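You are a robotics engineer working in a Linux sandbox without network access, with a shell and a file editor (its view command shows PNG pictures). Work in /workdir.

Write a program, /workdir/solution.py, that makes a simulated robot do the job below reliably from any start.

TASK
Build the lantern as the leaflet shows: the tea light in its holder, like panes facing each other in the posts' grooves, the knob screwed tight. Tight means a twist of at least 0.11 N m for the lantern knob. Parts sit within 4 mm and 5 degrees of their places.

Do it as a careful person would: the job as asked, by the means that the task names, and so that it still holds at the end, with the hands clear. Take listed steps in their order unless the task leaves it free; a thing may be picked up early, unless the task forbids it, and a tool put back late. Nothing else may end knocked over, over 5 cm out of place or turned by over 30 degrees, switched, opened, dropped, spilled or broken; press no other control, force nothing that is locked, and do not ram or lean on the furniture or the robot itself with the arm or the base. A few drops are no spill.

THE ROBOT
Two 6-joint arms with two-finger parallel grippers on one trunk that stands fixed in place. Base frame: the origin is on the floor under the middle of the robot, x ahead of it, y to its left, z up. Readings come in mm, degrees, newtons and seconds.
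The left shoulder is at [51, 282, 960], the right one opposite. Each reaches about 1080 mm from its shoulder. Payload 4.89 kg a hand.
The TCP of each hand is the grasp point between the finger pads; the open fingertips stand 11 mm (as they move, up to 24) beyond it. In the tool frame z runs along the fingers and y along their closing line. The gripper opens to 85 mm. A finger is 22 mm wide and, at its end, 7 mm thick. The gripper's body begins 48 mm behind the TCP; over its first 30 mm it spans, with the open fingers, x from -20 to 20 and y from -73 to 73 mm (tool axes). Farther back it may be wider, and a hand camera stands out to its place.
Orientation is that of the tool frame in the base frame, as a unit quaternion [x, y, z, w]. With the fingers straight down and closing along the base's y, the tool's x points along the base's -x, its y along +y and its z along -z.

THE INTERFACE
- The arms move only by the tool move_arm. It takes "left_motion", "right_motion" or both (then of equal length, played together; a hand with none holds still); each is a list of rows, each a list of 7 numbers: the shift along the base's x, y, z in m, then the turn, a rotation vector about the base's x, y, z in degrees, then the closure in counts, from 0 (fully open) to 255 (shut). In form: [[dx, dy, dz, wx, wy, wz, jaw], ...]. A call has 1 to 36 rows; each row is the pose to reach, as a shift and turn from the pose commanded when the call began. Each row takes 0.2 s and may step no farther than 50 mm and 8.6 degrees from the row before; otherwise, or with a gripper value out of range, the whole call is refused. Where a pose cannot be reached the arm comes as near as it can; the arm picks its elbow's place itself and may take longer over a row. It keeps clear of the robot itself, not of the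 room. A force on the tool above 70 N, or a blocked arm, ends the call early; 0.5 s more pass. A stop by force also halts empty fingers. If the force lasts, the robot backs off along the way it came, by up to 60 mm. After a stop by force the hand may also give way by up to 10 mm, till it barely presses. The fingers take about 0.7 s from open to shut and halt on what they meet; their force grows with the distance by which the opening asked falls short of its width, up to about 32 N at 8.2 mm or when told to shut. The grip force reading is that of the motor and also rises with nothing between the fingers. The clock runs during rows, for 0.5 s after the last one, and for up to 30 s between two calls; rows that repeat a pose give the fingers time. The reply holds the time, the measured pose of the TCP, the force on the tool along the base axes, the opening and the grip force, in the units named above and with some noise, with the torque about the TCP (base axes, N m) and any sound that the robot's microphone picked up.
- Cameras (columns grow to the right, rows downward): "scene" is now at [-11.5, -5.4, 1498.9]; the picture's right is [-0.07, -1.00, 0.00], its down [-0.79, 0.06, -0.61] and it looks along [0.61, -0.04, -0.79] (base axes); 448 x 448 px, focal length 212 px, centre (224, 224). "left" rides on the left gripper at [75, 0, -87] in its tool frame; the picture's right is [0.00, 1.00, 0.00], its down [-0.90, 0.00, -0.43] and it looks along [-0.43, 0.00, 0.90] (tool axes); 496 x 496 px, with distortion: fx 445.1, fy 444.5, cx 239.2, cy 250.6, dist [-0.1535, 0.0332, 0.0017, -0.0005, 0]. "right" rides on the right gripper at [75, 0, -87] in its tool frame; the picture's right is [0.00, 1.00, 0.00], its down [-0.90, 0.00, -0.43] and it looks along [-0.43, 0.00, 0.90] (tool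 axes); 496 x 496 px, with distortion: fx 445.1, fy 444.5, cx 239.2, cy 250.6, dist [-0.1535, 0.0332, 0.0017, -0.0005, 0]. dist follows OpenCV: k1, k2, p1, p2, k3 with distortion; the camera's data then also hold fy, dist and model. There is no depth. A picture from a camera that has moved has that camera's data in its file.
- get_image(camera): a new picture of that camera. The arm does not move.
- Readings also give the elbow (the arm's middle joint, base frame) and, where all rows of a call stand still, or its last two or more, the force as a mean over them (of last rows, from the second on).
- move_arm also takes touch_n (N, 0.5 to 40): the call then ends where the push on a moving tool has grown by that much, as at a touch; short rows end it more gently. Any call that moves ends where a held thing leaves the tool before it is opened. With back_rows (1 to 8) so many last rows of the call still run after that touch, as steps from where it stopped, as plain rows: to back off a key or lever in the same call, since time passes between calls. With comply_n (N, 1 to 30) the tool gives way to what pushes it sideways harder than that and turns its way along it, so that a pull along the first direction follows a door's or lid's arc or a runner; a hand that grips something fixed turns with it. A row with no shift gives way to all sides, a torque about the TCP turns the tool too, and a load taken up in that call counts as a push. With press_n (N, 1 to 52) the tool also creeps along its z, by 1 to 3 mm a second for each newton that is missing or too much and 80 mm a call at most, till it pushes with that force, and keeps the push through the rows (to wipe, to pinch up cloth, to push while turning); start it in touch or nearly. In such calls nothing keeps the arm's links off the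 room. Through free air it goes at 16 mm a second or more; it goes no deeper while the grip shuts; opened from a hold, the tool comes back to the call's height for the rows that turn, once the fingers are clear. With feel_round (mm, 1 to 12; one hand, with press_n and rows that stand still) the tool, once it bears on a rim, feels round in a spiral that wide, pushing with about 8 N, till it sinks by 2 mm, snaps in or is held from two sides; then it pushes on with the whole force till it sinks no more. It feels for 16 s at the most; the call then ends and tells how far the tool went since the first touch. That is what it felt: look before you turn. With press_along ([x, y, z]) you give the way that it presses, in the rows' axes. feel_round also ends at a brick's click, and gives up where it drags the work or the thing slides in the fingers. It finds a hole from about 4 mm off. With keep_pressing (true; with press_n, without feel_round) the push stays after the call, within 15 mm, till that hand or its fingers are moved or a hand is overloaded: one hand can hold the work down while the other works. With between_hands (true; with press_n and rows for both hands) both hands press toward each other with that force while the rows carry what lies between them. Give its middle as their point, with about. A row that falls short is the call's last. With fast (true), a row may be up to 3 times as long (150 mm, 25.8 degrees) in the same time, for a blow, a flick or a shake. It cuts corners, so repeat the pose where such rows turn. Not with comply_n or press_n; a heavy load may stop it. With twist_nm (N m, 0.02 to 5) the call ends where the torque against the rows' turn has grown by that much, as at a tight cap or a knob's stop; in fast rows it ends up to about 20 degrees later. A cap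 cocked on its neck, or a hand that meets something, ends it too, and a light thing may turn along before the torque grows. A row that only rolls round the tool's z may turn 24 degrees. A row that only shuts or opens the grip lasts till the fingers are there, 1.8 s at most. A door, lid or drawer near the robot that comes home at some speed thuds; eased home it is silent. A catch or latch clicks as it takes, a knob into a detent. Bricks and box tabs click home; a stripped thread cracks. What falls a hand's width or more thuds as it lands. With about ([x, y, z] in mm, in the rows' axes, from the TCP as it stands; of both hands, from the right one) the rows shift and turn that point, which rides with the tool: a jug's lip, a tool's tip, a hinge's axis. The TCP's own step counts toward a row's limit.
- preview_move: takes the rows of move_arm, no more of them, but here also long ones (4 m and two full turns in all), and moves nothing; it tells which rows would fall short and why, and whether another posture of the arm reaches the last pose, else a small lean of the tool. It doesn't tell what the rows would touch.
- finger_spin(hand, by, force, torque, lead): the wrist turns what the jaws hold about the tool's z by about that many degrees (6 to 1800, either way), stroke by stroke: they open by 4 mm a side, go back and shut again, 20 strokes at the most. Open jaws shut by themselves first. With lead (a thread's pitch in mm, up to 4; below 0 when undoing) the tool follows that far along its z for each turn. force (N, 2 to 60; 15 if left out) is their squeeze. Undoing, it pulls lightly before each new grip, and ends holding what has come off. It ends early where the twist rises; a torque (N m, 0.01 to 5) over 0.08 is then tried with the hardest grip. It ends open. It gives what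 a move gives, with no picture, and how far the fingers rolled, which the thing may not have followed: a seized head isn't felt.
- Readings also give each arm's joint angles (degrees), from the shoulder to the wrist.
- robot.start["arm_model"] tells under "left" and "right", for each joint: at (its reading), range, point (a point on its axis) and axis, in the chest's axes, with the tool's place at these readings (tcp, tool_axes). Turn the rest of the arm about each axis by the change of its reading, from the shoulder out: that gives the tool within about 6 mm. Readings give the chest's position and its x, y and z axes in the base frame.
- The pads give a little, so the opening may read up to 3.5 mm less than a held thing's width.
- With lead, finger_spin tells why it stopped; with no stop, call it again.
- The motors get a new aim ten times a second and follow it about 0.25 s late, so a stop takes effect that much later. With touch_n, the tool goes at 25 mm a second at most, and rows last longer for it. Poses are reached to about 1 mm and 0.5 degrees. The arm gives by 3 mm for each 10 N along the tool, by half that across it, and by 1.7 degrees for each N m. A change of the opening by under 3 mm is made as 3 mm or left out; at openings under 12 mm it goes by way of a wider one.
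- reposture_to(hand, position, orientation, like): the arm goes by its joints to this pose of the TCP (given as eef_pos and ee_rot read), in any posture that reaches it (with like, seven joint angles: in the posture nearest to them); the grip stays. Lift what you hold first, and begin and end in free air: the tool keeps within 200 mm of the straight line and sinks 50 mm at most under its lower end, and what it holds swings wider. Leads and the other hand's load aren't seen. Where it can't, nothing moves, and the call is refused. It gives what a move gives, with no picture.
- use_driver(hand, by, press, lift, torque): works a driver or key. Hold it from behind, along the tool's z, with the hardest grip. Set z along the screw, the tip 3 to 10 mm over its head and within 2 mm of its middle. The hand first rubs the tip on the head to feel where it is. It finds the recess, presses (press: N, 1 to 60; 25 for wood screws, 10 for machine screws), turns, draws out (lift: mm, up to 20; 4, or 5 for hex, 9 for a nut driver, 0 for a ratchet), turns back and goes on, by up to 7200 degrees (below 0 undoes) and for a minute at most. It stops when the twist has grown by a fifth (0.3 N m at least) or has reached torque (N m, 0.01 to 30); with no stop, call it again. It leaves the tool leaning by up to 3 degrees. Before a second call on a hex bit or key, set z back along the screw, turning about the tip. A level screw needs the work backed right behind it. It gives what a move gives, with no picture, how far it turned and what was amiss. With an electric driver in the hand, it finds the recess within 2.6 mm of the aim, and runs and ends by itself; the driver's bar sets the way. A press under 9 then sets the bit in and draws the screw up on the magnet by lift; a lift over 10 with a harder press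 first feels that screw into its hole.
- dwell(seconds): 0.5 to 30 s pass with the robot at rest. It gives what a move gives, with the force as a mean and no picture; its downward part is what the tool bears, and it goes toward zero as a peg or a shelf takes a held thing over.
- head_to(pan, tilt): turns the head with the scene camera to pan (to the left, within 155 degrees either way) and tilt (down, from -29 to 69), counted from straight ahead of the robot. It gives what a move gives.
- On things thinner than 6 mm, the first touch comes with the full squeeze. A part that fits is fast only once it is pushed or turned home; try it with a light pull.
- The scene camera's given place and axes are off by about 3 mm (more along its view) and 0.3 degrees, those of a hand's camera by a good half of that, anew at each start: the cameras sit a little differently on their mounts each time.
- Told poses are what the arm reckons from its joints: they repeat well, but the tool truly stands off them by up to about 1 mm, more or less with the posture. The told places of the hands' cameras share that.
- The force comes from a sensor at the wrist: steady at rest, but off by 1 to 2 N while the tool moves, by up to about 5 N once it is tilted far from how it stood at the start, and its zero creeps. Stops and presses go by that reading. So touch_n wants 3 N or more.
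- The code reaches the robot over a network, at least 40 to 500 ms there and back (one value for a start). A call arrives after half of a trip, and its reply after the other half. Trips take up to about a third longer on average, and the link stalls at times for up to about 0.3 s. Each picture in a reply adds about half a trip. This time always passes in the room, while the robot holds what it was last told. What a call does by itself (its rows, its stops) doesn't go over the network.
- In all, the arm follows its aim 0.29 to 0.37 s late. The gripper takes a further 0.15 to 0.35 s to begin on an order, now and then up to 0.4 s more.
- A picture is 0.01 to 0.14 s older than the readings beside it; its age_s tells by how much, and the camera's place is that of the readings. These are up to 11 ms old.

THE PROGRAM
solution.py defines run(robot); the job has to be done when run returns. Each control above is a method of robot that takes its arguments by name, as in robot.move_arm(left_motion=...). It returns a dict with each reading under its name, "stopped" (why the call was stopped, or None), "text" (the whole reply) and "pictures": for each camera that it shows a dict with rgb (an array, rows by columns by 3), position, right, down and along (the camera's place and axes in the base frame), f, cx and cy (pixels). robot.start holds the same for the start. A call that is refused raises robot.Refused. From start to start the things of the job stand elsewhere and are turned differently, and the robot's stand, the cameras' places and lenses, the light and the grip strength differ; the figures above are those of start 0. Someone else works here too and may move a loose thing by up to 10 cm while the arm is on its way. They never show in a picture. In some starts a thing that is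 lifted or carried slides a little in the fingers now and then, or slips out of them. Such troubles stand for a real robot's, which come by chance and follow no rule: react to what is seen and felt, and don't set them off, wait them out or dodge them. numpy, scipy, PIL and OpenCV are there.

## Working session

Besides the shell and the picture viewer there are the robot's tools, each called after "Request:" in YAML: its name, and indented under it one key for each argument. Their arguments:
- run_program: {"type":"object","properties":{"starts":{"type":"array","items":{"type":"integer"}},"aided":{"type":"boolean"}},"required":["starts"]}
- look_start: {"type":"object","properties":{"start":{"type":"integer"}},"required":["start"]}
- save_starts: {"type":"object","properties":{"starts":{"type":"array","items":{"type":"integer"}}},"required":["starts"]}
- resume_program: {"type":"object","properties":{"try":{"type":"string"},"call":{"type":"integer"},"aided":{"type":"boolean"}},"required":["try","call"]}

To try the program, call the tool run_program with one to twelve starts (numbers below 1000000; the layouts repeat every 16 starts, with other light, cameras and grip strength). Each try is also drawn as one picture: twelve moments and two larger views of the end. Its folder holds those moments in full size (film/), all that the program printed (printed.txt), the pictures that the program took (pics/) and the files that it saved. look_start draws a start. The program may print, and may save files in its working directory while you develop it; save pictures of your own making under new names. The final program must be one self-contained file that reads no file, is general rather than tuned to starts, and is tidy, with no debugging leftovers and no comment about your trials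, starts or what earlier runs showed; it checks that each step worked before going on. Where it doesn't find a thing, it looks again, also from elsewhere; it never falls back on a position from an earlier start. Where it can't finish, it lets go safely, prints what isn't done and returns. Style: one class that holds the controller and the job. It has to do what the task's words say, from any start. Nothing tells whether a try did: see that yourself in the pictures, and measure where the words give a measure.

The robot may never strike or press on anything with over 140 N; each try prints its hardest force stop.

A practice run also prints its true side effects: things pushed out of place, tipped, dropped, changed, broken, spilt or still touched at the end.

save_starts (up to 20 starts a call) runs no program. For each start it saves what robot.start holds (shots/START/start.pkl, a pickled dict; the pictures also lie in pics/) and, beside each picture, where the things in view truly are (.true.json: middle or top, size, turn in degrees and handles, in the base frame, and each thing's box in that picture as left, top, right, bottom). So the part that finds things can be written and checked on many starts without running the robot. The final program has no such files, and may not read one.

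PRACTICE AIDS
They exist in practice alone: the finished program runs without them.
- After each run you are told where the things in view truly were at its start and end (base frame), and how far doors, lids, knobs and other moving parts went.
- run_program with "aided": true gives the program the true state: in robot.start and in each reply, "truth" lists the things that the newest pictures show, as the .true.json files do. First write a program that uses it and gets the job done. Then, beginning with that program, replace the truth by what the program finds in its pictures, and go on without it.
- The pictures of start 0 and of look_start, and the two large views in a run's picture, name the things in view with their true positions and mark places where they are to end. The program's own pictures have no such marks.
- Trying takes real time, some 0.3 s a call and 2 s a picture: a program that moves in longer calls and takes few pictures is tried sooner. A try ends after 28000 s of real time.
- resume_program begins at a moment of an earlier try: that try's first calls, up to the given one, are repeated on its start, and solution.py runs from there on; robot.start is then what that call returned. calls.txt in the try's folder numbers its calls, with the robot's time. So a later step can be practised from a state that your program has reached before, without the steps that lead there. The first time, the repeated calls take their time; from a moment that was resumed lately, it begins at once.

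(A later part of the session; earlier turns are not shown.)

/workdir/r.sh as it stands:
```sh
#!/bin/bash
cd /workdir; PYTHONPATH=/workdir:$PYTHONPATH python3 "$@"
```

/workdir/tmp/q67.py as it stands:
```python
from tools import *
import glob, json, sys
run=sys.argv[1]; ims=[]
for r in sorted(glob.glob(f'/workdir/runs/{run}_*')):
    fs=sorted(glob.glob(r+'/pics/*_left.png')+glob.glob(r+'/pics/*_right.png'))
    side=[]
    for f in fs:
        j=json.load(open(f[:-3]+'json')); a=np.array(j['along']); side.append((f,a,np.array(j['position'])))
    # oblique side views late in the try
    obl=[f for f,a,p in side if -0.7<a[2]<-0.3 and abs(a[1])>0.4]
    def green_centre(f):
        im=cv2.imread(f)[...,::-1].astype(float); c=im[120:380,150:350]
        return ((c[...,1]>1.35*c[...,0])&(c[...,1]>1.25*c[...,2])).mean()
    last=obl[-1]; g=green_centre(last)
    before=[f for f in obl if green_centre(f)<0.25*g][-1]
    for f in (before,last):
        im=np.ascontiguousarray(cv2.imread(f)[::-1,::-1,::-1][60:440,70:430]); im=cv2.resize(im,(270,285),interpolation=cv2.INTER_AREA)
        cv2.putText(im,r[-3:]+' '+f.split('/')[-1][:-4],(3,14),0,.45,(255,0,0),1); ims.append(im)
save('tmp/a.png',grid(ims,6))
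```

Request:
run_program:
  starts: [212,213,214,215,216,217,218,219,220,221,222,223]

```text
start 212: the program ran to its end; ended at 1052 s after 471 calls; force stops 0; side effects: none; picture: runs/050_start212/film.png
truly, at the start (base frame, mm): tea light holder middle [615.0, -135.0, 776.0], turned -90.0 degrees; battery tea light middle [544.0, 86.0, 790.0], turned -80.0 degrees; lantern post middle [605.0, 155.0, 836.0], turned 0.0 degrees; lantern post middle [605.0, 210.0, 836.0], turned -90.0 degrees; lantern post middle [605.0, 265.0, 836.0], turned 180.0 degrees; lantern post middle [605.0, 320.0, 836.0], turned -90.0 degrees; berry pane middle [716.0, 335.0, 821.0], turned -90.0 degrees; blue flower pane middle [716.0, 200.0, 821.0], turned -90.0 degrees; berry pane middle [776.0, 200.0, 821.0], turned -90.0 degrees; blue flower pane middle [776.0, 335.0, 821.0], turned -90.0 degrees; lantern top frame middle [607.0, -255.0, 777.0], turned -90.0 degrees; lantern roof middle [850.0, -322.0, 803.0], turned 83.0 degrees; lantern knob middle [886.0, -145.0, 774.0], turned -61.0 degrees; lantern base middle [680.0, 0.0, 783.0], turned -90.0 degrees; lantern work board middle [685.0, 0.0, 775.0], turned -90.0 degrees; 34 mm flat brush middle [728.0, 702.0, 774.0], turned -155.0 degrees
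truly, at the end (base frame, mm): lantern post middle [629.0, -50.0, 842.0], turned -1.0 degrees; lantern post middle [731.0, 49.0, 842.0], turned 179.0 degrees; lantern post middle [631.0, 50.0, 842.0], turned -91.0 degrees; berry pane middle [681.0, 50.0, 845.0], turned 179.0 degrees; blue flower pane middle [630.0, 0.0, 845.0], turned -91.0 degrees; lantern top frame middle [680.0, 0.0, 908.0], turned -91.0 degrees; lantern roof middle [680.0, 0.0, 943.0], turned 88.0 degrees; lantern knob middle [680.0, 0.0, 981.0], turned -63.0 degrees
truly, parts that move: drying box door turns from 0 (shut) to 110 (open) degrees: 0 at the start, 0 to 0 on the way, 0 at the end; drying box knob turns from -35 (shut) to 35 (open) degrees: -35 at the start, -35 to -35 on the way, -35 at the end
Starting on the holder again: the holder is not where it was.
The lantern is built.

start 213: the program ran to its end; ended at 1063 s after 469 calls; force stops 0; side effects: none; picture: runs/050_start213/film.png
truly, at the start (base frame, mm): tea light holder middle [615.0, -235.0, 776.0], turned -90.0 degrees; battery tea light middle [565.0, 7.0, 790.0], turned -55.0 degrees; lantern post middle [605.0, 55.0, 836.0], turned 0.0 degrees; lantern post middle [605.0, 110.0, 836.0], turned -90.0 degrees; lantern post middle [605.0, 165.0, 836.0], turned 180.0 degrees; lantern post middle [605.0, 220.0, 836.0], turned -90.0 degrees; berry pane middle [716.0, 235.0, 821.0], turned -90.0 degrees; blue flower pane middle [716.0, 100.0, 821.0], turned -90.0 degrees; berry pane middle [776.0, 100.0, 821.0], turned -90.0 degrees; blue flower pane middle [776.0, 235.0, 821.0], turned -90.0 degrees; lantern top frame middle [607.0, -355.0, 777.0], turned -90.0 degrees; lantern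 roof middle [775.0, -355.0, 803.0], turned -90.0 degrees; lantern knob middle [861.0, -236.0, 774.0], turned 108.0 degrees; lantern base middle [680.0, -100.0, 783.0], turned -90.0 degrees; lantern work board middle [685.0, -100.0, 775.0], turned -90.0 degrees
truly, at the end (base frame, mm): lantern post middle [629.0, -149.0, 842.0], turned -2.0 degrees; lantern post middle [731.0, -51.0, 842.0], turned 178.0 degrees; lantern post middle [631.0, -49.0, 842.0], turned -91.0 degrees; berry pane middle [679.0, -150.0, 845.0], turned 0.0 degrees; berry pane middle [681.0, -50.0, 845.0], turned 0.0 degrees; blue flower pane middle [630.0, -99.0, 845.0], turned -90.0 degrees; lantern top frame middle [680.0, -100.0, 908.0], turned -91.0 degrees; lantern roof middle [680.0, -100.0, 943.0], turned -90.0 degrees; lantern knob middle [680.0, -100.0, 981.0], turned 123.0 degrees
truly, parts that move: drying box door turns from 0 (shut) to 110 (open) degrees: 0 at the start, 0 to 0 on the way, 0 at the end; drying box knob turns from -35 (shut) to 35 (open) degrees: -35 at the start, -35 to -35 on the way, -35 at the end
The lantern is built.

start 214: the program ran to its end; ended at 994 s after 470 calls; force stops 0; side effects: none; picture: runs/050_start214/film.png
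truly, at the start (base frame, mm): tea light holder middle [715.0, -235.0, 776.0], turned -90.0 degrees; battery tea light middle [795.0, -235.0, 790.0], turned -90.0 degrees; lantern post middle [705.0, 55.0, 836.0], turned 0.0 degrees; lantern post middle [705.0, 110.0, 836.0], turned -90.0 degrees; lantern post middle [705.0, 165.0, 836.0], turned 180.0 degrees; lantern post middle [705.0, 220.0, 836.0], turned -90.0 degrees; berry pane middle [816.0, 235.0, 821.0], turned -90.0 degrees; blue flower pane middle [816.0, 100.0, 821.0], turned -90.0 degrees; berry pane middle [876.0, 100.0, 821.0], turned -90.0 degrees; blue flower pane middle [876.0, 235.0, 821.0], turned -90.0 degrees; lantern top frame middle [707.0, -355.0, 777.0], turned -90.0 degrees; lantern roof middle [958.0, -422.0, 802.0], turned 98.0 degrees; lantern knob middle [976.0, -246.0, 774.0], turned -112.0 degrees; lantern base middle [780.0, -100.0, 783.0], turned -90.0 degrees; lantern work board middle [785.0, -100.0, 775.0], turned -90.0 degrees
truly, at the end (base frame, mm): lantern post middle [729.0, -149.0, 842.0], turned -2.0 degrees; lantern post middle [831.0, -51.0, 842.0], turned 178.0 degrees; lantern post middle [731.0, -49.0, 842.0], turned -92.0 degrees; berry pane middle [781.0, -50.0, 845.0], turned -1.0 degrees; blue flower pane middle [730.0, -99.0, 845.0], turned -91.0 degrees; lantern top frame middle [780.0, -100.0, 908.0], turned -92.0 degrees; lantern roof middle [780.0, -100.0, 943.0], turned 88.0 degrees; lantern knob middle [780.0, -100.0, 981.0], turned -114.0 degrees
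truly, parts that move: drying box door turns from 0 (shut) to 110 (open) degrees: 0 at the start, 0 to 0 on the way, 0 at the end; drying box knob turns from -35 (shut) to 35 (open) degrees: -35 at the start, -35 to -35 on the way, -35 at the end
The lantern is built.

start 215: the program ran to its end; ended at 922 s after 468 calls; force stops 0; side effects: lantern knob on the floor; picture: runs/050_start215/film.png
truly, at the start (base frame, mm): tea light holder middle [655.0, 53.0, 776.0], turned -83.0 degrees; battery tea light middle [803.0, 107.0, 790.0], turned 143.0 degrees; lantern post middle [705.0, 155.0, 836.0], turned 0.0 degrees; lantern post middle [705.0, 210.0, 836.0], turned -90.0 degrees; lantern post middle [705.0, 265.0, 836.0], turned 180.0 degrees; lantern post middle [705.0, 320.0, 836.0], turned -90.0 degrees; berry pane middle [816.0, 335.0, 821.0], turned -90.0 degrees; blue flower pane middle [816.0, 200.0, 821.0], turned -90.0 degrees; berry pane middle [876.0, 200.0, 821.0], turned -90.0 degrees; blue flower pane middle [876.0, 335.0, 821.0], turned -90.0 degrees; lantern top frame middle [707.0, -255.0, 777.0], turned -90.0 degrees; lantern roof middle [947.0, -208.0, 803.0], turned -176.0 degrees; lantern knob middle [939.0, 2.0, 783.0], turned -117.0 degrees; lantern base middle [780.0, 0.0, 783.0], turned -90.0 degrees; lantern work board middle [785.0, 0.0, 775.0], turned -90.0 degrees
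truly, at the end (base frame, mm): lantern post middle [730.0, -51.0, 842.0], turned 0.0 degrees; lantern post middle [830.0, 50.0, 842.0], turned 179.0 degrees; lantern post middle [730.0, 50.0, 842.0], turned -90.0 degrees; berry pane middle [730.0, -1.0, 845.0], turned -90.0 degrees; blue flower pane middle [780.0, 50.0, 845.0], turned 0.0 degrees; lantern top frame middle [781.0, -1.0, 908.0], turned 0.0 degrees; lantern roof middle [781.0, -1.0, 943.0], turned 180.0 degrees; lantern knob middle [644.0, 191.0, 14.0], turned 47.0 degrees
truly, parts that move: drying box door turns from 0 (shut) to 110 (open) degrees: 0 at the start, 0 to 0 on the way, 0 at the end
Starting on the knob again: a part slipped out of the fingers.
Stopped, as the knob is lost. Not done: the knob, tightening the knob.

start 216: the program ran to its end; ended at 1103 s after 524 calls; force stops 0; side effects: none; picture: runs/050_start216/film.png
truly, at the start (base frame, mm): tea light holder middle [696.0, -102.0, 776.0], turned 121.0 degrees; battery tea light middle [845.0, -285.0, 790.0], turned -90.0 degrees; lantern post middle [755.0, 5.0, 836.0], turned 0.0 degrees; lantern post middle [755.0, 60.0, 836.0], turned -90.0 degrees; lantern post middle [755.0, 115.0, 836.0], turned 180.0 degrees; lantern post middle [755.0, 170.0, 836.0], turned -90.0 degrees; berry pane middle [866.0, 185.0, 821.0], turned -90.0 degrees; blue flower pane middle [866.0, 50.0, 821.0], turned -90.0 degrees; berry pane middle [926.0, 50.0, 821.0], turned -90.0 degrees; blue flower pane middle [926.0, 185.0, 821.0], turned -90.0 degrees; lantern top frame middle [757.0, -405.0, 777.0], turned -90.0 degrees; lantern roof middle [990.0, -401.0, 803.0], turned -78.0 degrees; lantern knob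 middle [932.0, -77.0, 783.0], turned -180.0 degrees; lantern base middle [830.0, -150.0, 783.0], turned -90.0 degrees; lantern work board middle [835.0, -150.0, 775.0], turned -90.0 degrees
truly, at the end (base frame, mm): lantern post middle [779.0, -199.0, 842.0], turned -1.0 degrees; lantern post middle [780.0, -99.0, 842.0], turned -91.0 degrees; lantern post middle [879.0, -201.0, 842.0], turned 89.0 degrees; lantern post middle [880.0, -101.0, 842.0], turned 179.0 degrees; berry pane middle [830.0, -100.0, 845.0], turned 0.0 degrees; berry pane middle [829.0, -200.0, 845.0], turned 180.0 degrees; blue flower pane middle [780.0, -149.0, 845.0], turned -90.0 degrees; lantern top frame middle [830.0, -150.0, 908.0], turned -91.0 degrees; lantern roof middle [830.0, -150.0, 943.0], turned -92.0 degrees; lantern knob middle [830.0, -150.0, 981.0], turned -180.0 degrees
truly, parts that move: drying box door turns from 0 (shut) to 110 (open) degrees: 0 at the start, 0 to 0 on the way, 0 at the end; drying box knob turns from -35 (shut) to 35 (open) degrees: -35 at the start, -35 to -35 on the way, -35 at the end
The lantern is built.

start 217: the program ran to its end; ended at 994 s after 466 calls; force stops 0; side effects: none; picture: runs/050_start217/film.png
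truly, at the start (base frame, mm): tea light holder middle [660.0, 60.0, 776.0], turned 77.0 degrees; battery tea light middle [695.0, -185.0, 790.0], turned -90.0 degrees; lantern post middle [605.0, 105.0, 836.0], turned 0.0 degrees; lantern post middle [605.0, 160.0, 836.0], turned -90.0 degrees; lantern post middle [605.0, 215.0, 836.0], turned 180.0 degrees; lantern post middle [605.0, 270.0, 836.0], turned -90.0 degrees; berry pane middle [716.0, 285.0, 821.0], turned -90.0 degrees; blue flower pane middle [716.0, 150.0, 821.0], turned -90.0 degrees; berry pane middle [776.0, 150.0, 821.0], turned -90.0 degrees; blue flower pane middle [776.0, 285.0, 821.0], turned -90.0 degrees; lantern top frame middle [607.0, -305.0, 777.0], turned -90.0 degrees; lantern roof middle [869.0, -247.0, 800.0], turned -79.0 degrees; lantern knob middle [799.0, -43.0, 783.0], turned -141.0 degrees; lantern base middle [680.0, -50.0, 783.0], turned -90.0 degrees; lantern work board middle [685.0, -50.0, 775.0], turned -90.0 degrees
truly, at the end (base frame, mm): lantern post middle [630.0, -100.0, 842.0], turned -1.0 degrees; lantern post middle [731.0, -1.0, 842.0], turned 180.0 degrees; lantern post middle [730.0, -101.0, 842.0], turned 90.0 degrees; lantern post middle [630.0, 0.0, 842.0], turned -90.0 degrees; berry pane middle [680.0, -101.0, 845.0], turned 180.0 degrees; blue flower pane middle [630.0, -51.0, 845.0], turned -90.0 degrees; berry pane middle [681.0, 0.0, 845.0], turned -1.0 degrees; lantern top frame middle [680.0, -50.0, 908.0], turned -91.0 degrees; lantern roof middle [680.0, -50.0, 943.0], turned -91.0 degrees; lantern knob middle [680.0, -50.0, 981.0], turned 55.0 degrees
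truly, parts that move: drying box door turns from 0 (shut) to 110 (open) degrees: 0 at the start, 0 to 0 on the way, 0 at the end; drying box knob turns from -35 (shut) to 35 (open) degrees: -35 at the start, -35 to -35 on the way, -35 at the end
The lantern is built.

start 218: the program ran to its end; ended at 1084 s after 476 calls; force stops 0; side effects: none; picture: runs/050_start218/film.png
truly, at the start (base frame, mm): tea light holder middle [715.0, -185.0, 776.0], turned -90.0 degrees; battery tea light middle [639.0, -5.0, 790.0], turned 156.0 degrees; lantern post middle [705.0, 105.0, 836.0], turned 0.0 degrees; lantern post middle [705.0, 160.0, 836.0], turned -90.0 degrees; lantern post middle [705.0, 215.0, 836.0], turned -180.0 degrees; lantern post middle [705.0, 270.0, 836.0], turned -90.0 degrees; berry pane middle [816.0, 285.0, 821.0], turned -90.0 degrees; blue flower pane middle [816.0, 150.0, 821.0], turned -90.0 degrees; berry pane middle [876.0, 150.0, 821.0], turned -90.0 degrees; blue flower pane middle [876.0, 285.0, 821.0], turned -90.0 degrees; lantern top frame middle [707.0, -305.0, 777.0], turned -90.0 degrees; lantern roof middle [875.0, -305.0, 803.0], turned -90.0 degrees; lantern knob middle [910.0, -134.0, 783.0], turned 149.0 degrees; lantern base middle [780.0, -50.0, 783.0], turned -90.0 degrees; lantern work board middle [785.0, -50.0, 775.0], turned -90.0 degrees
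truly, at the end (base frame, mm): lantern post middle [729.0, -99.0, 842.0], turned -1.0 degrees; lantern post middle [731.0, 1.0, 842.0], turned -92.0 degrees; lantern post middle [831.0, -1.0, 842.0], turned 178.0 degrees; berry pane middle [730.0, -49.0, 845.0], turned -90.0 degrees; blue flower pane middle [780.0, 0.0, 845.0], turned 0.0 degrees; blue flower pane middle [780.0, -100.0, 845.0], turned -1.0 degrees; lantern top frame middle [780.0, -50.0, 908.0], turned -1.0 degrees; lantern roof middle [780.0, -50.0, 943.0], turned -90.0 degrees; lantern knob middle [780.0, -50.0, 981.0], turned 140.0 degrees
truly, parts that move: drying box door turns from 0 (shut) to 110 (open) degrees: 0 at the start, 0 to 0 on the way, 0 at the end
The lantern is built.

start 219: the program ran to its end; ended at 944 s after 469 calls; force stops 0; side effects: none; picture: runs/050_start219/film.png
truly, at the start (base frame, mm): tea light holder middle [665.0, -235.0, 776.0], turned -90.0 degrees; battery tea light middle [626.0, -46.0, 790.0], turned -64.0 degrees; lantern post middle [655.0, 55.0, 836.0], turned 0.0 degrees; lantern post middle [655.0, 110.0, 836.0], turned -90.0 degrees; lantern post middle [655.0, 165.0, 836.0], turned 180.0 degrees; lantern post middle [655.0, 220.0, 836.0], turned -90.0 degrees; berry pane middle [766.0, 235.0, 821.0], turned -90.0 degrees; blue flower pane middle [766.0, 100.0, 821.0], turned -90.0 degrees; berry pane middle [826.0, 100.0, 821.0], turned -90.0 degrees; blue flower pane middle [826.0, 235.0, 821.0], turned -90.0 degrees; lantern top frame middle [657.0, -355.0, 777.0], turned -90.0 degrees; lantern roof middle [897.0, -400.0, 803.0], turned -157.0 degrees; lantern knob middle [894.0, -92.0, 783.0], turned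 131.0 degrees; 34 mm flat brush middle [778.0, 602.0, 774.0], turned -155.0 degrees; lantern base middle [730.0, -100.0, 783.0], turned -90.0 degrees; lantern work board middle [735.0, -100.0, 775.0], turned -90.0 degrees
truly, at the end (base frame, mm): lantern post middle [680.0, -150.0, 842.0], turned -1.0 degrees; lantern post middle [781.0, -51.0, 842.0], turned 179.0 degrees; lantern post middle [681.0, -50.0, 842.0], turned -91.0 degrees; berry pane middle [731.0, -50.0, 845.0], turned -1.0 degrees; blue flower pane middle [680.0, -100.0, 845.0], turned -90.0 degrees; lantern top frame middle [730.0, -100.0, 908.0], turned -91.0 degrees; lantern roof middle [730.0, -101.0, 943.0], turned 179.0 degrees; lantern knob middle [730.0, -101.0, 981.0], turned 55.0 degrees
truly, parts that move: drying box door turns from 0 (shut) to 110 (open) degrees: 0 at the start, 0 to 0 on the way, 0 at the end; drying box knob turns from -35 (shut) to 35 (open) degrees: -35 at the start, -35 to -35 on the way, -35 at the end
The lantern is built.

start 220: the program ran to its end; ended at 1071 s after 471 calls; force stops 0; side effects: none; picture: runs/050_start220/film.png
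truly, at the start (base frame, mm): tea light holder middle [665.0, -235.0, 776.0], turned -90.0 degrees; battery tea light middle [745.0, -235.0, 790.0], turned -90.0 degrees; lantern post middle [655.0, 55.0, 836.0], turned 0.0 degrees; lantern post middle [655.0, 110.0, 836.0], turned -90.0 degrees; lantern post middle [655.0, 165.0, 836.0], turned 180.0 degrees; lantern post middle [655.0, 220.0, 836.0], turned -90.0 degrees; berry pane middle [766.0, 235.0, 821.0], turned -90.0 degrees; blue flower pane middle [766.0, 100.0, 821.0], turned -90.0 degrees; berry pane middle [826.0, 100.0, 821.0], turned -90.0 degrees; blue flower pane middle [826.0, 235.0, 821.0], turned -90.0 degrees; lantern top frame middle [657.0, -355.0, 777.0], turned -90.0 degrees; lantern roof middle [825.0, -355.0, 803.0], turned -90.0 degrees; lantern knob middle [922.0, -235.0, 774.0], turned -112.0 degrees; lantern base middle [730.0, -100.0, 783.0], turned -90.0 degrees; lantern work board middle [735.0, -100.0, 775.0], turned -90.0 degrees
truly, at the end (base frame, mm): lantern post middle [679.0, -149.0, 842.0], turned -1.0 degrees; lantern post middle [781.0, -51.0, 842.0], turned 178.0 degrees; lantern post middle [681.0, -49.0, 842.0], turned -91.0 degrees; berry pane middle [731.0, -50.0, 845.0], turned 0.0 degrees; blue flower pane middle [680.0, -99.0, 845.0], turned -90.0 degrees; lantern top frame middle [730.0, -100.0, 908.0], turned -91.0 degrees; lantern roof middle [730.0, -100.0, 943.0], turned -92.0 degrees; lantern knob middle [730.0, -100.0, 981.0], turned -99.0 degrees
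truly, parts that move: drying box door turns from 0 (shut) to 110 (open) degrees: 0 at the start, 0 to 0 on the way, 0 at the end
The lantern is built.

start 221: the program ran to its end; ended at 1041 s after 501 calls; force stops 0; side effects: none; picture: runs/050_start221/film.png
truly, at the start (base frame, mm): tea light holder middle [715.0, -135.0, 776.0], turned -90.0 degrees; battery tea light middle [863.0, 111.0, 790.0], turned -88.0 degrees; lantern post middle [705.0, 155.0, 836.0], turned 0.0 degrees; lantern post middle [705.0, 210.0, 836.0], turned -90.0 degrees; lantern post middle [705.0, 265.0, 836.0], turned 180.0 degrees; lantern post middle [705.0, 320.0, 836.0], turned -90.0 degrees; berry pane middle [816.0, 335.0, 821.0], turned -90.0 degrees; blue flower pane middle [816.0, 200.0, 821.0], turned -90.0 degrees; berry pane middle [876.0, 200.0, 821.0], turned -90.0 degrees; blue flower pane middle [876.0, 335.0, 821.0], turned -90.0 degrees; lantern top frame middle [707.0, -255.0, 777.0], turned -90.0 degrees; lantern roof middle [961.0, -244.0, 802.0], turned 75.0 degrees; lantern knob middle [926.0, -65.0, 783.0], turned 3.0 degrees; lantern base middle [780.0, 0.0, 783.0], turned -90.0 degrees; lantern work board middle [785.0, 0.0, 775.0], turned -90.0 degrees
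truly, at the end (base frame, mm): lantern post middle [729.0, -50.0, 842.0], turned -1.0 degrees; lantern post middle [730.0, 50.0, 842.0], turned -91.0 degrees; lantern post middle [830.0, 49.0, 842.0], turned 179.0 degrees; berry pane middle [730.0, 1.0, 845.0], turned -90.0 degrees; blue flower pane middle [780.0, 50.0, 845.0], turned 0.0 degrees; lantern top frame middle [780.0, 0.0, 908.0], turned -1.0 degrees; lantern roof middle [780.0, 0.0, 943.0], turned 89.0 degrees; lantern knob middle [780.0, 0.0, 981.0], turned -13.0 degrees
truly, parts that move: drying box door turns from 0 (shut) to 110 (open) degrees: 0 at the start, 0 to 0 on the way, 0 at the end
The lantern is built.

start 222: the program ran to its end; ended at 969 s after 478 calls; force stops 0; side effects: none; picture: runs/050_start222/film.png
truly, at the start (base frame, mm): tea light holder middle [599.0, -43.0, 776.0], turned -93.0 degrees; battery tea light middle [745.0, -235.0, 790.0], turned -90.0 degrees; lantern post middle [655.0, 55.0, 836.0], turned 0.0 degrees; lantern post middle [655.0, 110.0, 836.0], turned -90.0 degrees; lantern post middle [655.0, 165.0, 836.0], turned 180.0 degrees; lantern post middle [655.0, 220.0, 836.0], turned -90.0 degrees; berry pane middle [766.0, 235.0, 821.0], turned -90.0 degrees; blue flower pane middle [766.0, 100.0, 821.0], turned -90.0 degrees; berry pane middle [826.0, 100.0, 821.0], turned -90.0 degrees; blue flower pane middle [826.0, 235.0, 821.0], turned -90.0 degrees; lantern top frame middle [657.0, -355.0, 777.0], turned -90.0 degrees; lantern roof middle [965.0, -340.0, 794.0], turned 50.0 degrees; lantern knob middle [858.0, -125.0, 783.0], turned -79.0 degrees; lantern base middle [730.0, -100.0, 783.0], turned -90.0 degrees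; lantern work board middle [735.0, -100.0, 775.0], turned -90.0 degrees; 34 mm flat brush middle [778.0, 602.0, 774.0], turned -155.0 degrees
truly, at the end (base frame, mm): lantern post middle [679.0, -150.0, 842.0], turned -1.0 degrees; lantern post middle [781.0, -51.0, 842.0], turned 180.0 degrees; lantern post middle [681.0, -50.0, 842.0], turned -90.0 degrees; berry pane middle [731.0, -50.0, 845.0], turned -1.0 degrees; blue flower pane middle [680.0, -100.0, 845.0], turned -91.0 degrees; lantern top frame middle [730.0, -100.0, 908.0], turned -91.0 degrees; lantern roof middle [730.0, -100.0, 943.0], turned 89.0 degrees; lantern knob middle [730.0, -100.0, 981.0], turned 145.0 degrees
truly, parts that move: drying box door turns from 0 (shut) to 110 (open) degrees: 0 at the start, 0 to 0 on the way, 0 at the end; drying box knob turns from -35 (shut) to 35 (open) degrees: -35 at the start, -35 to -35 on the way, -35 at the end
The lantern is built.

start 223: the program ran to its end; ended at 1073 s after 479 calls; force stops 0; side effects: none; picture: runs/050_start223/film.png
truly, at the start (base frame, mm): tea light holder middle [618.0, -19.0, 776.0], turned 30.0 degrees; battery tea light middle [745.0, -235.0, 790.0], turned -90.0 degrees; lantern post middle [655.0, 55.0, 836.0], turned 0.0 degrees; lantern post middle [655.0, 110.0, 836.0], turned -90.0 degrees; lantern post middle [655.0, 165.0, 836.0], turned 180.0 degrees; lantern post middle [655.0, 220.0, 836.0], turned -90.0 degrees; berry pane middle [766.0, 235.0, 821.0], turned -90.0 degrees; blue flower pane middle [766.0, 100.0, 821.0], turned -90.0 degrees; berry pane middle [826.0, 100.0, 821.0], turned -90.0 degrees; blue flower pane middle [826.0, 235.0, 821.0], turned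 -90.0 degrees; lantern top frame middle [657.0, -355.0, 777.0], turned -90.0 degrees; lantern roof middle [895.0, -292.0, 803.0], turned -76.0 degrees; lantern knob middle [879.0, -125.0, 783.0], turned 75.0 degrees; lantern base middle [730.0, -100.0, 783.0], turned -90.0 degrees; lantern work board middle [735.0, -100.0, 775.0], turned -90.0 degrees
truly, at the end (base frame, mm): lantern post middle [679.0, -150.0, 842.0], turned -2.0 degrees; lantern post middle [781.0, -51.0, 842.0], turned 179.0 degrees; lantern post middle [681.0, -49.0, 842.0], turned -90.0 degrees; berry pane middle [732.0, -50.0, 845.0], turned -1.0 degrees; blue flower pane middle [680.0, -100.0, 845.0], turned -91.0 degrees; lantern top frame middle [730.0, -100.0, 908.0], turned -91.0 degrees; lantern roof middle [729.0, -101.0, 943.0], turned -92.0 degrees; lantern knob middle [729.0, -101.0, 981.0], turned 27.0 degrees
truly, parts that move: drying box door turns from 0 (shut) to 110 (open) degrees: 0 at the start, 0 to 0 on the way, 0 at the end; drying box knob turns from -35 (shut) to 35 (open) degrees: -35 at the start, -35 to -35 on the way, -35 at the end
The lantern is built.
```

```bash
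cd /workdir && cmp solution.py tmp/final_v4.py && echo same && wc -l solution.py && ls runs | tail -30 && ./r.sh tmp/q67.py 050; ls runs/050_start215; cat runs/050_start215/printed.txt | tail -30
```

```text
same
1772 solution.py
045_start183
045_start184
045_start185
046_start181
047_start181
048_start181
049_start200
049_start201
049_start202
049_start203
049_start204
049_start205
049_start206
049_start207
049_start208
049_start209
049_start210
049_start211
050_start212
050_start213
050_start214
050_start215
050_start216
050_start217
050_start218
050_start219
050_start220
050_start221
050_start222
050_start223
calls.txt
film
film.png
pics
printed.txt
solution.py
Starting on the knob again: a part slipped out of the fingers.
Stopped, as the knob is lost. Not done: the knob, tightening the knob.
```

View /workdir/runs/050_start215/film.png

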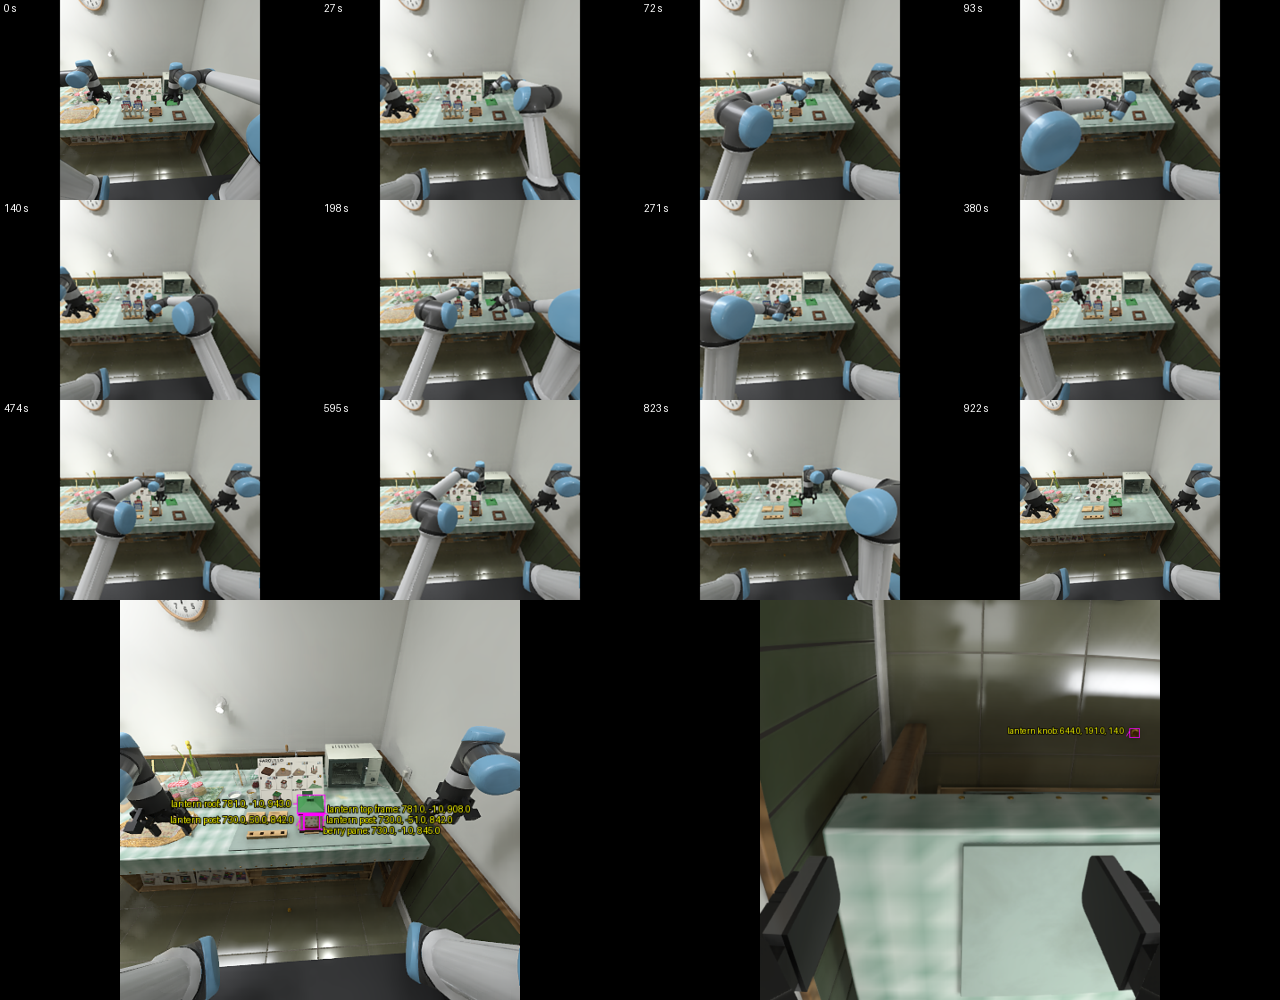

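View /workdir/tmp/a.png

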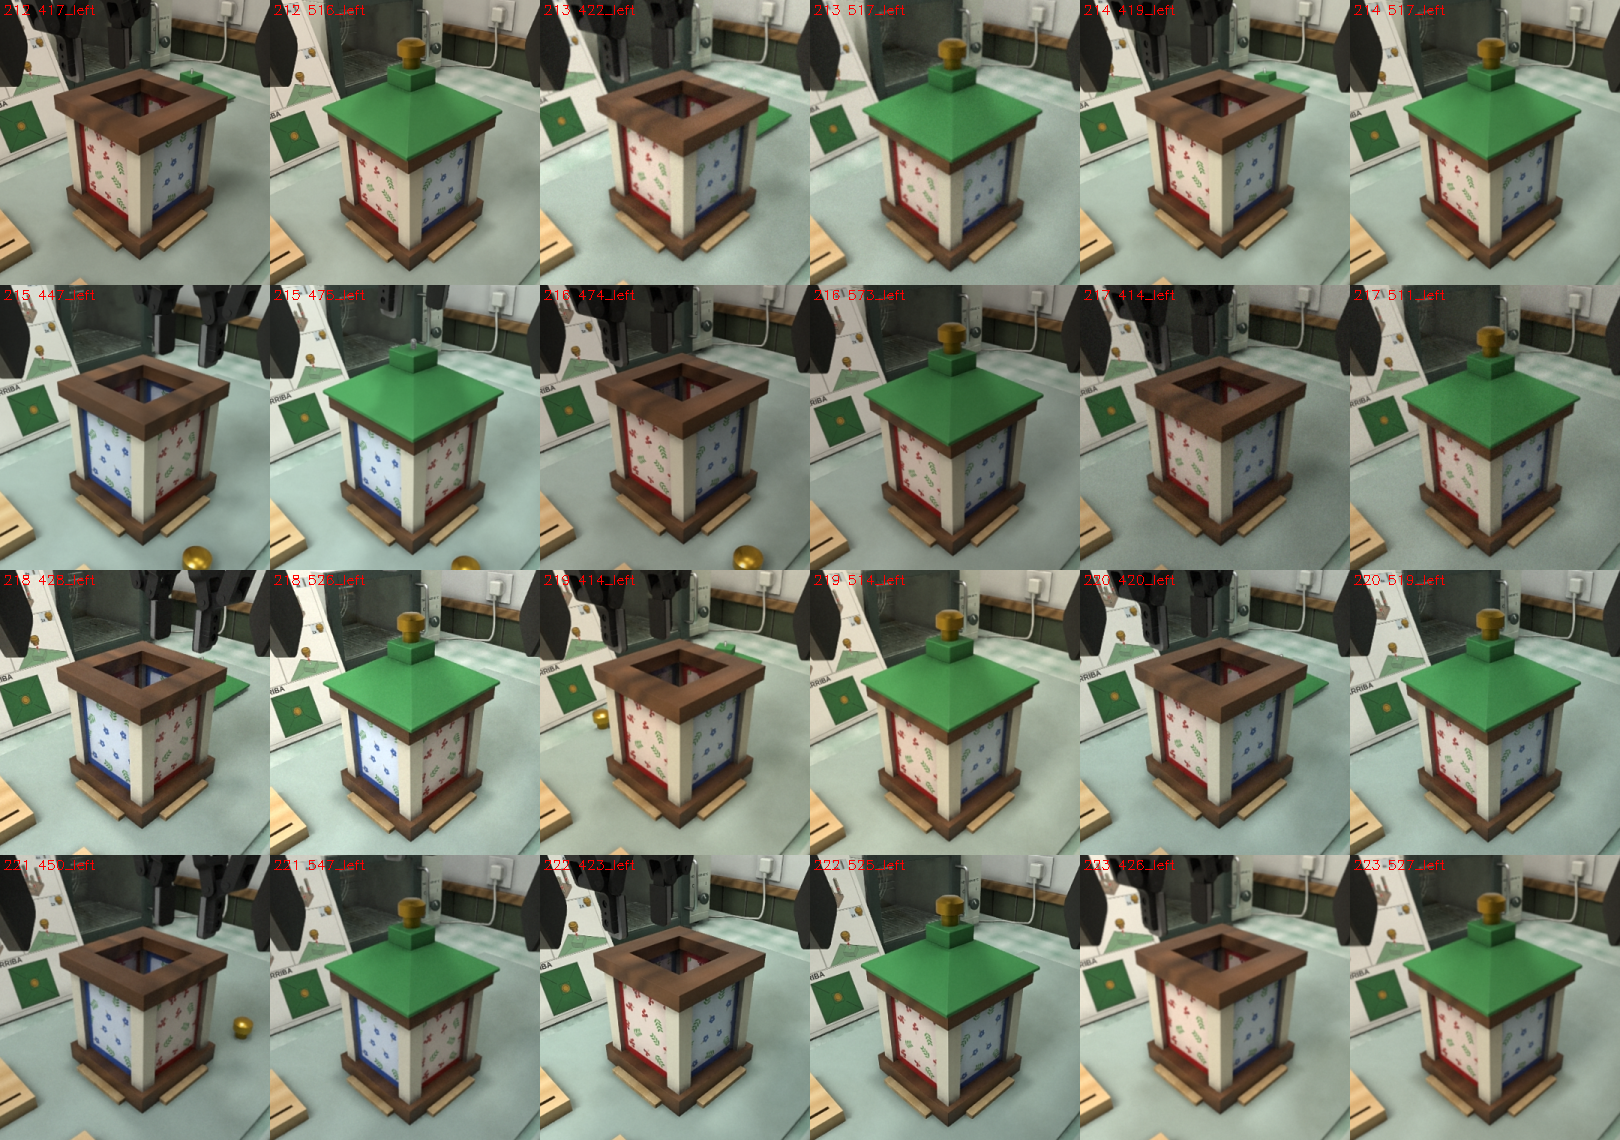

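```bash
cd /workdir && for d in runs/049_* runs/050_*; do echo "$(basename $d) $(cmp -s $d/solution.py solution.py && echo same || echo DIFF): $(tr '\n' '|' < $d/printed.txt)"; done; python3 -c "import ast;ast.parse(open('solution.py').read());print('ok')"; grep -nE "open\(|pickle|truth|imwrite" solution.py | head
```

```text
049_start200 same: Starting on the knob again: the knob is not where it was.|The lantern is built.|
049_start201 same: The lantern is built.|
049_start202 same: Starting on the holder again: the holder is not where it was.|The lantern is built.|
049_start203 same: The lantern is built.|
049_start204 same: The lantern is built.|
049_start205 same: The lantern is built.|
049_start206 same: The lantern is built.|
049_start207 same: The lantern is built.|
049_start208 same: The lantern is built.|
049_start209 same: The lantern is built.|
049_start210 same: Starting on the holder again: a part slipped out of the fingers.|The lantern is built.|
049_start211 same: Starting on the blue pane again: a part slipped out of the fingers.|Starting on the roof again: a part slipped out of the fingers.|The lantern is built.|
050_start212 same: Starting on the holder again: the holder is not where it was.|The lantern is built.|
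050_start213 same: The lantern is built.|
050_start214 same: The lantern is built.|
050_start215 same: Starting on the knob again: a part slipped out of the fingers.|Stopped, as the knob is lost. Not done: the knob, tightening the knob.|
050_start216 same: The lantern is built.|
050_start217 same: The lantern is built.|
050_start218 same: The lantern is built.|
050_start219 same: The lantern is built.|
050_start220 same: The lantern is built.|
050_start221 same: The lantern is built.|
050_start222 same: The lantern is built.|
050_start223 same: The lantern is built.|
ok
```

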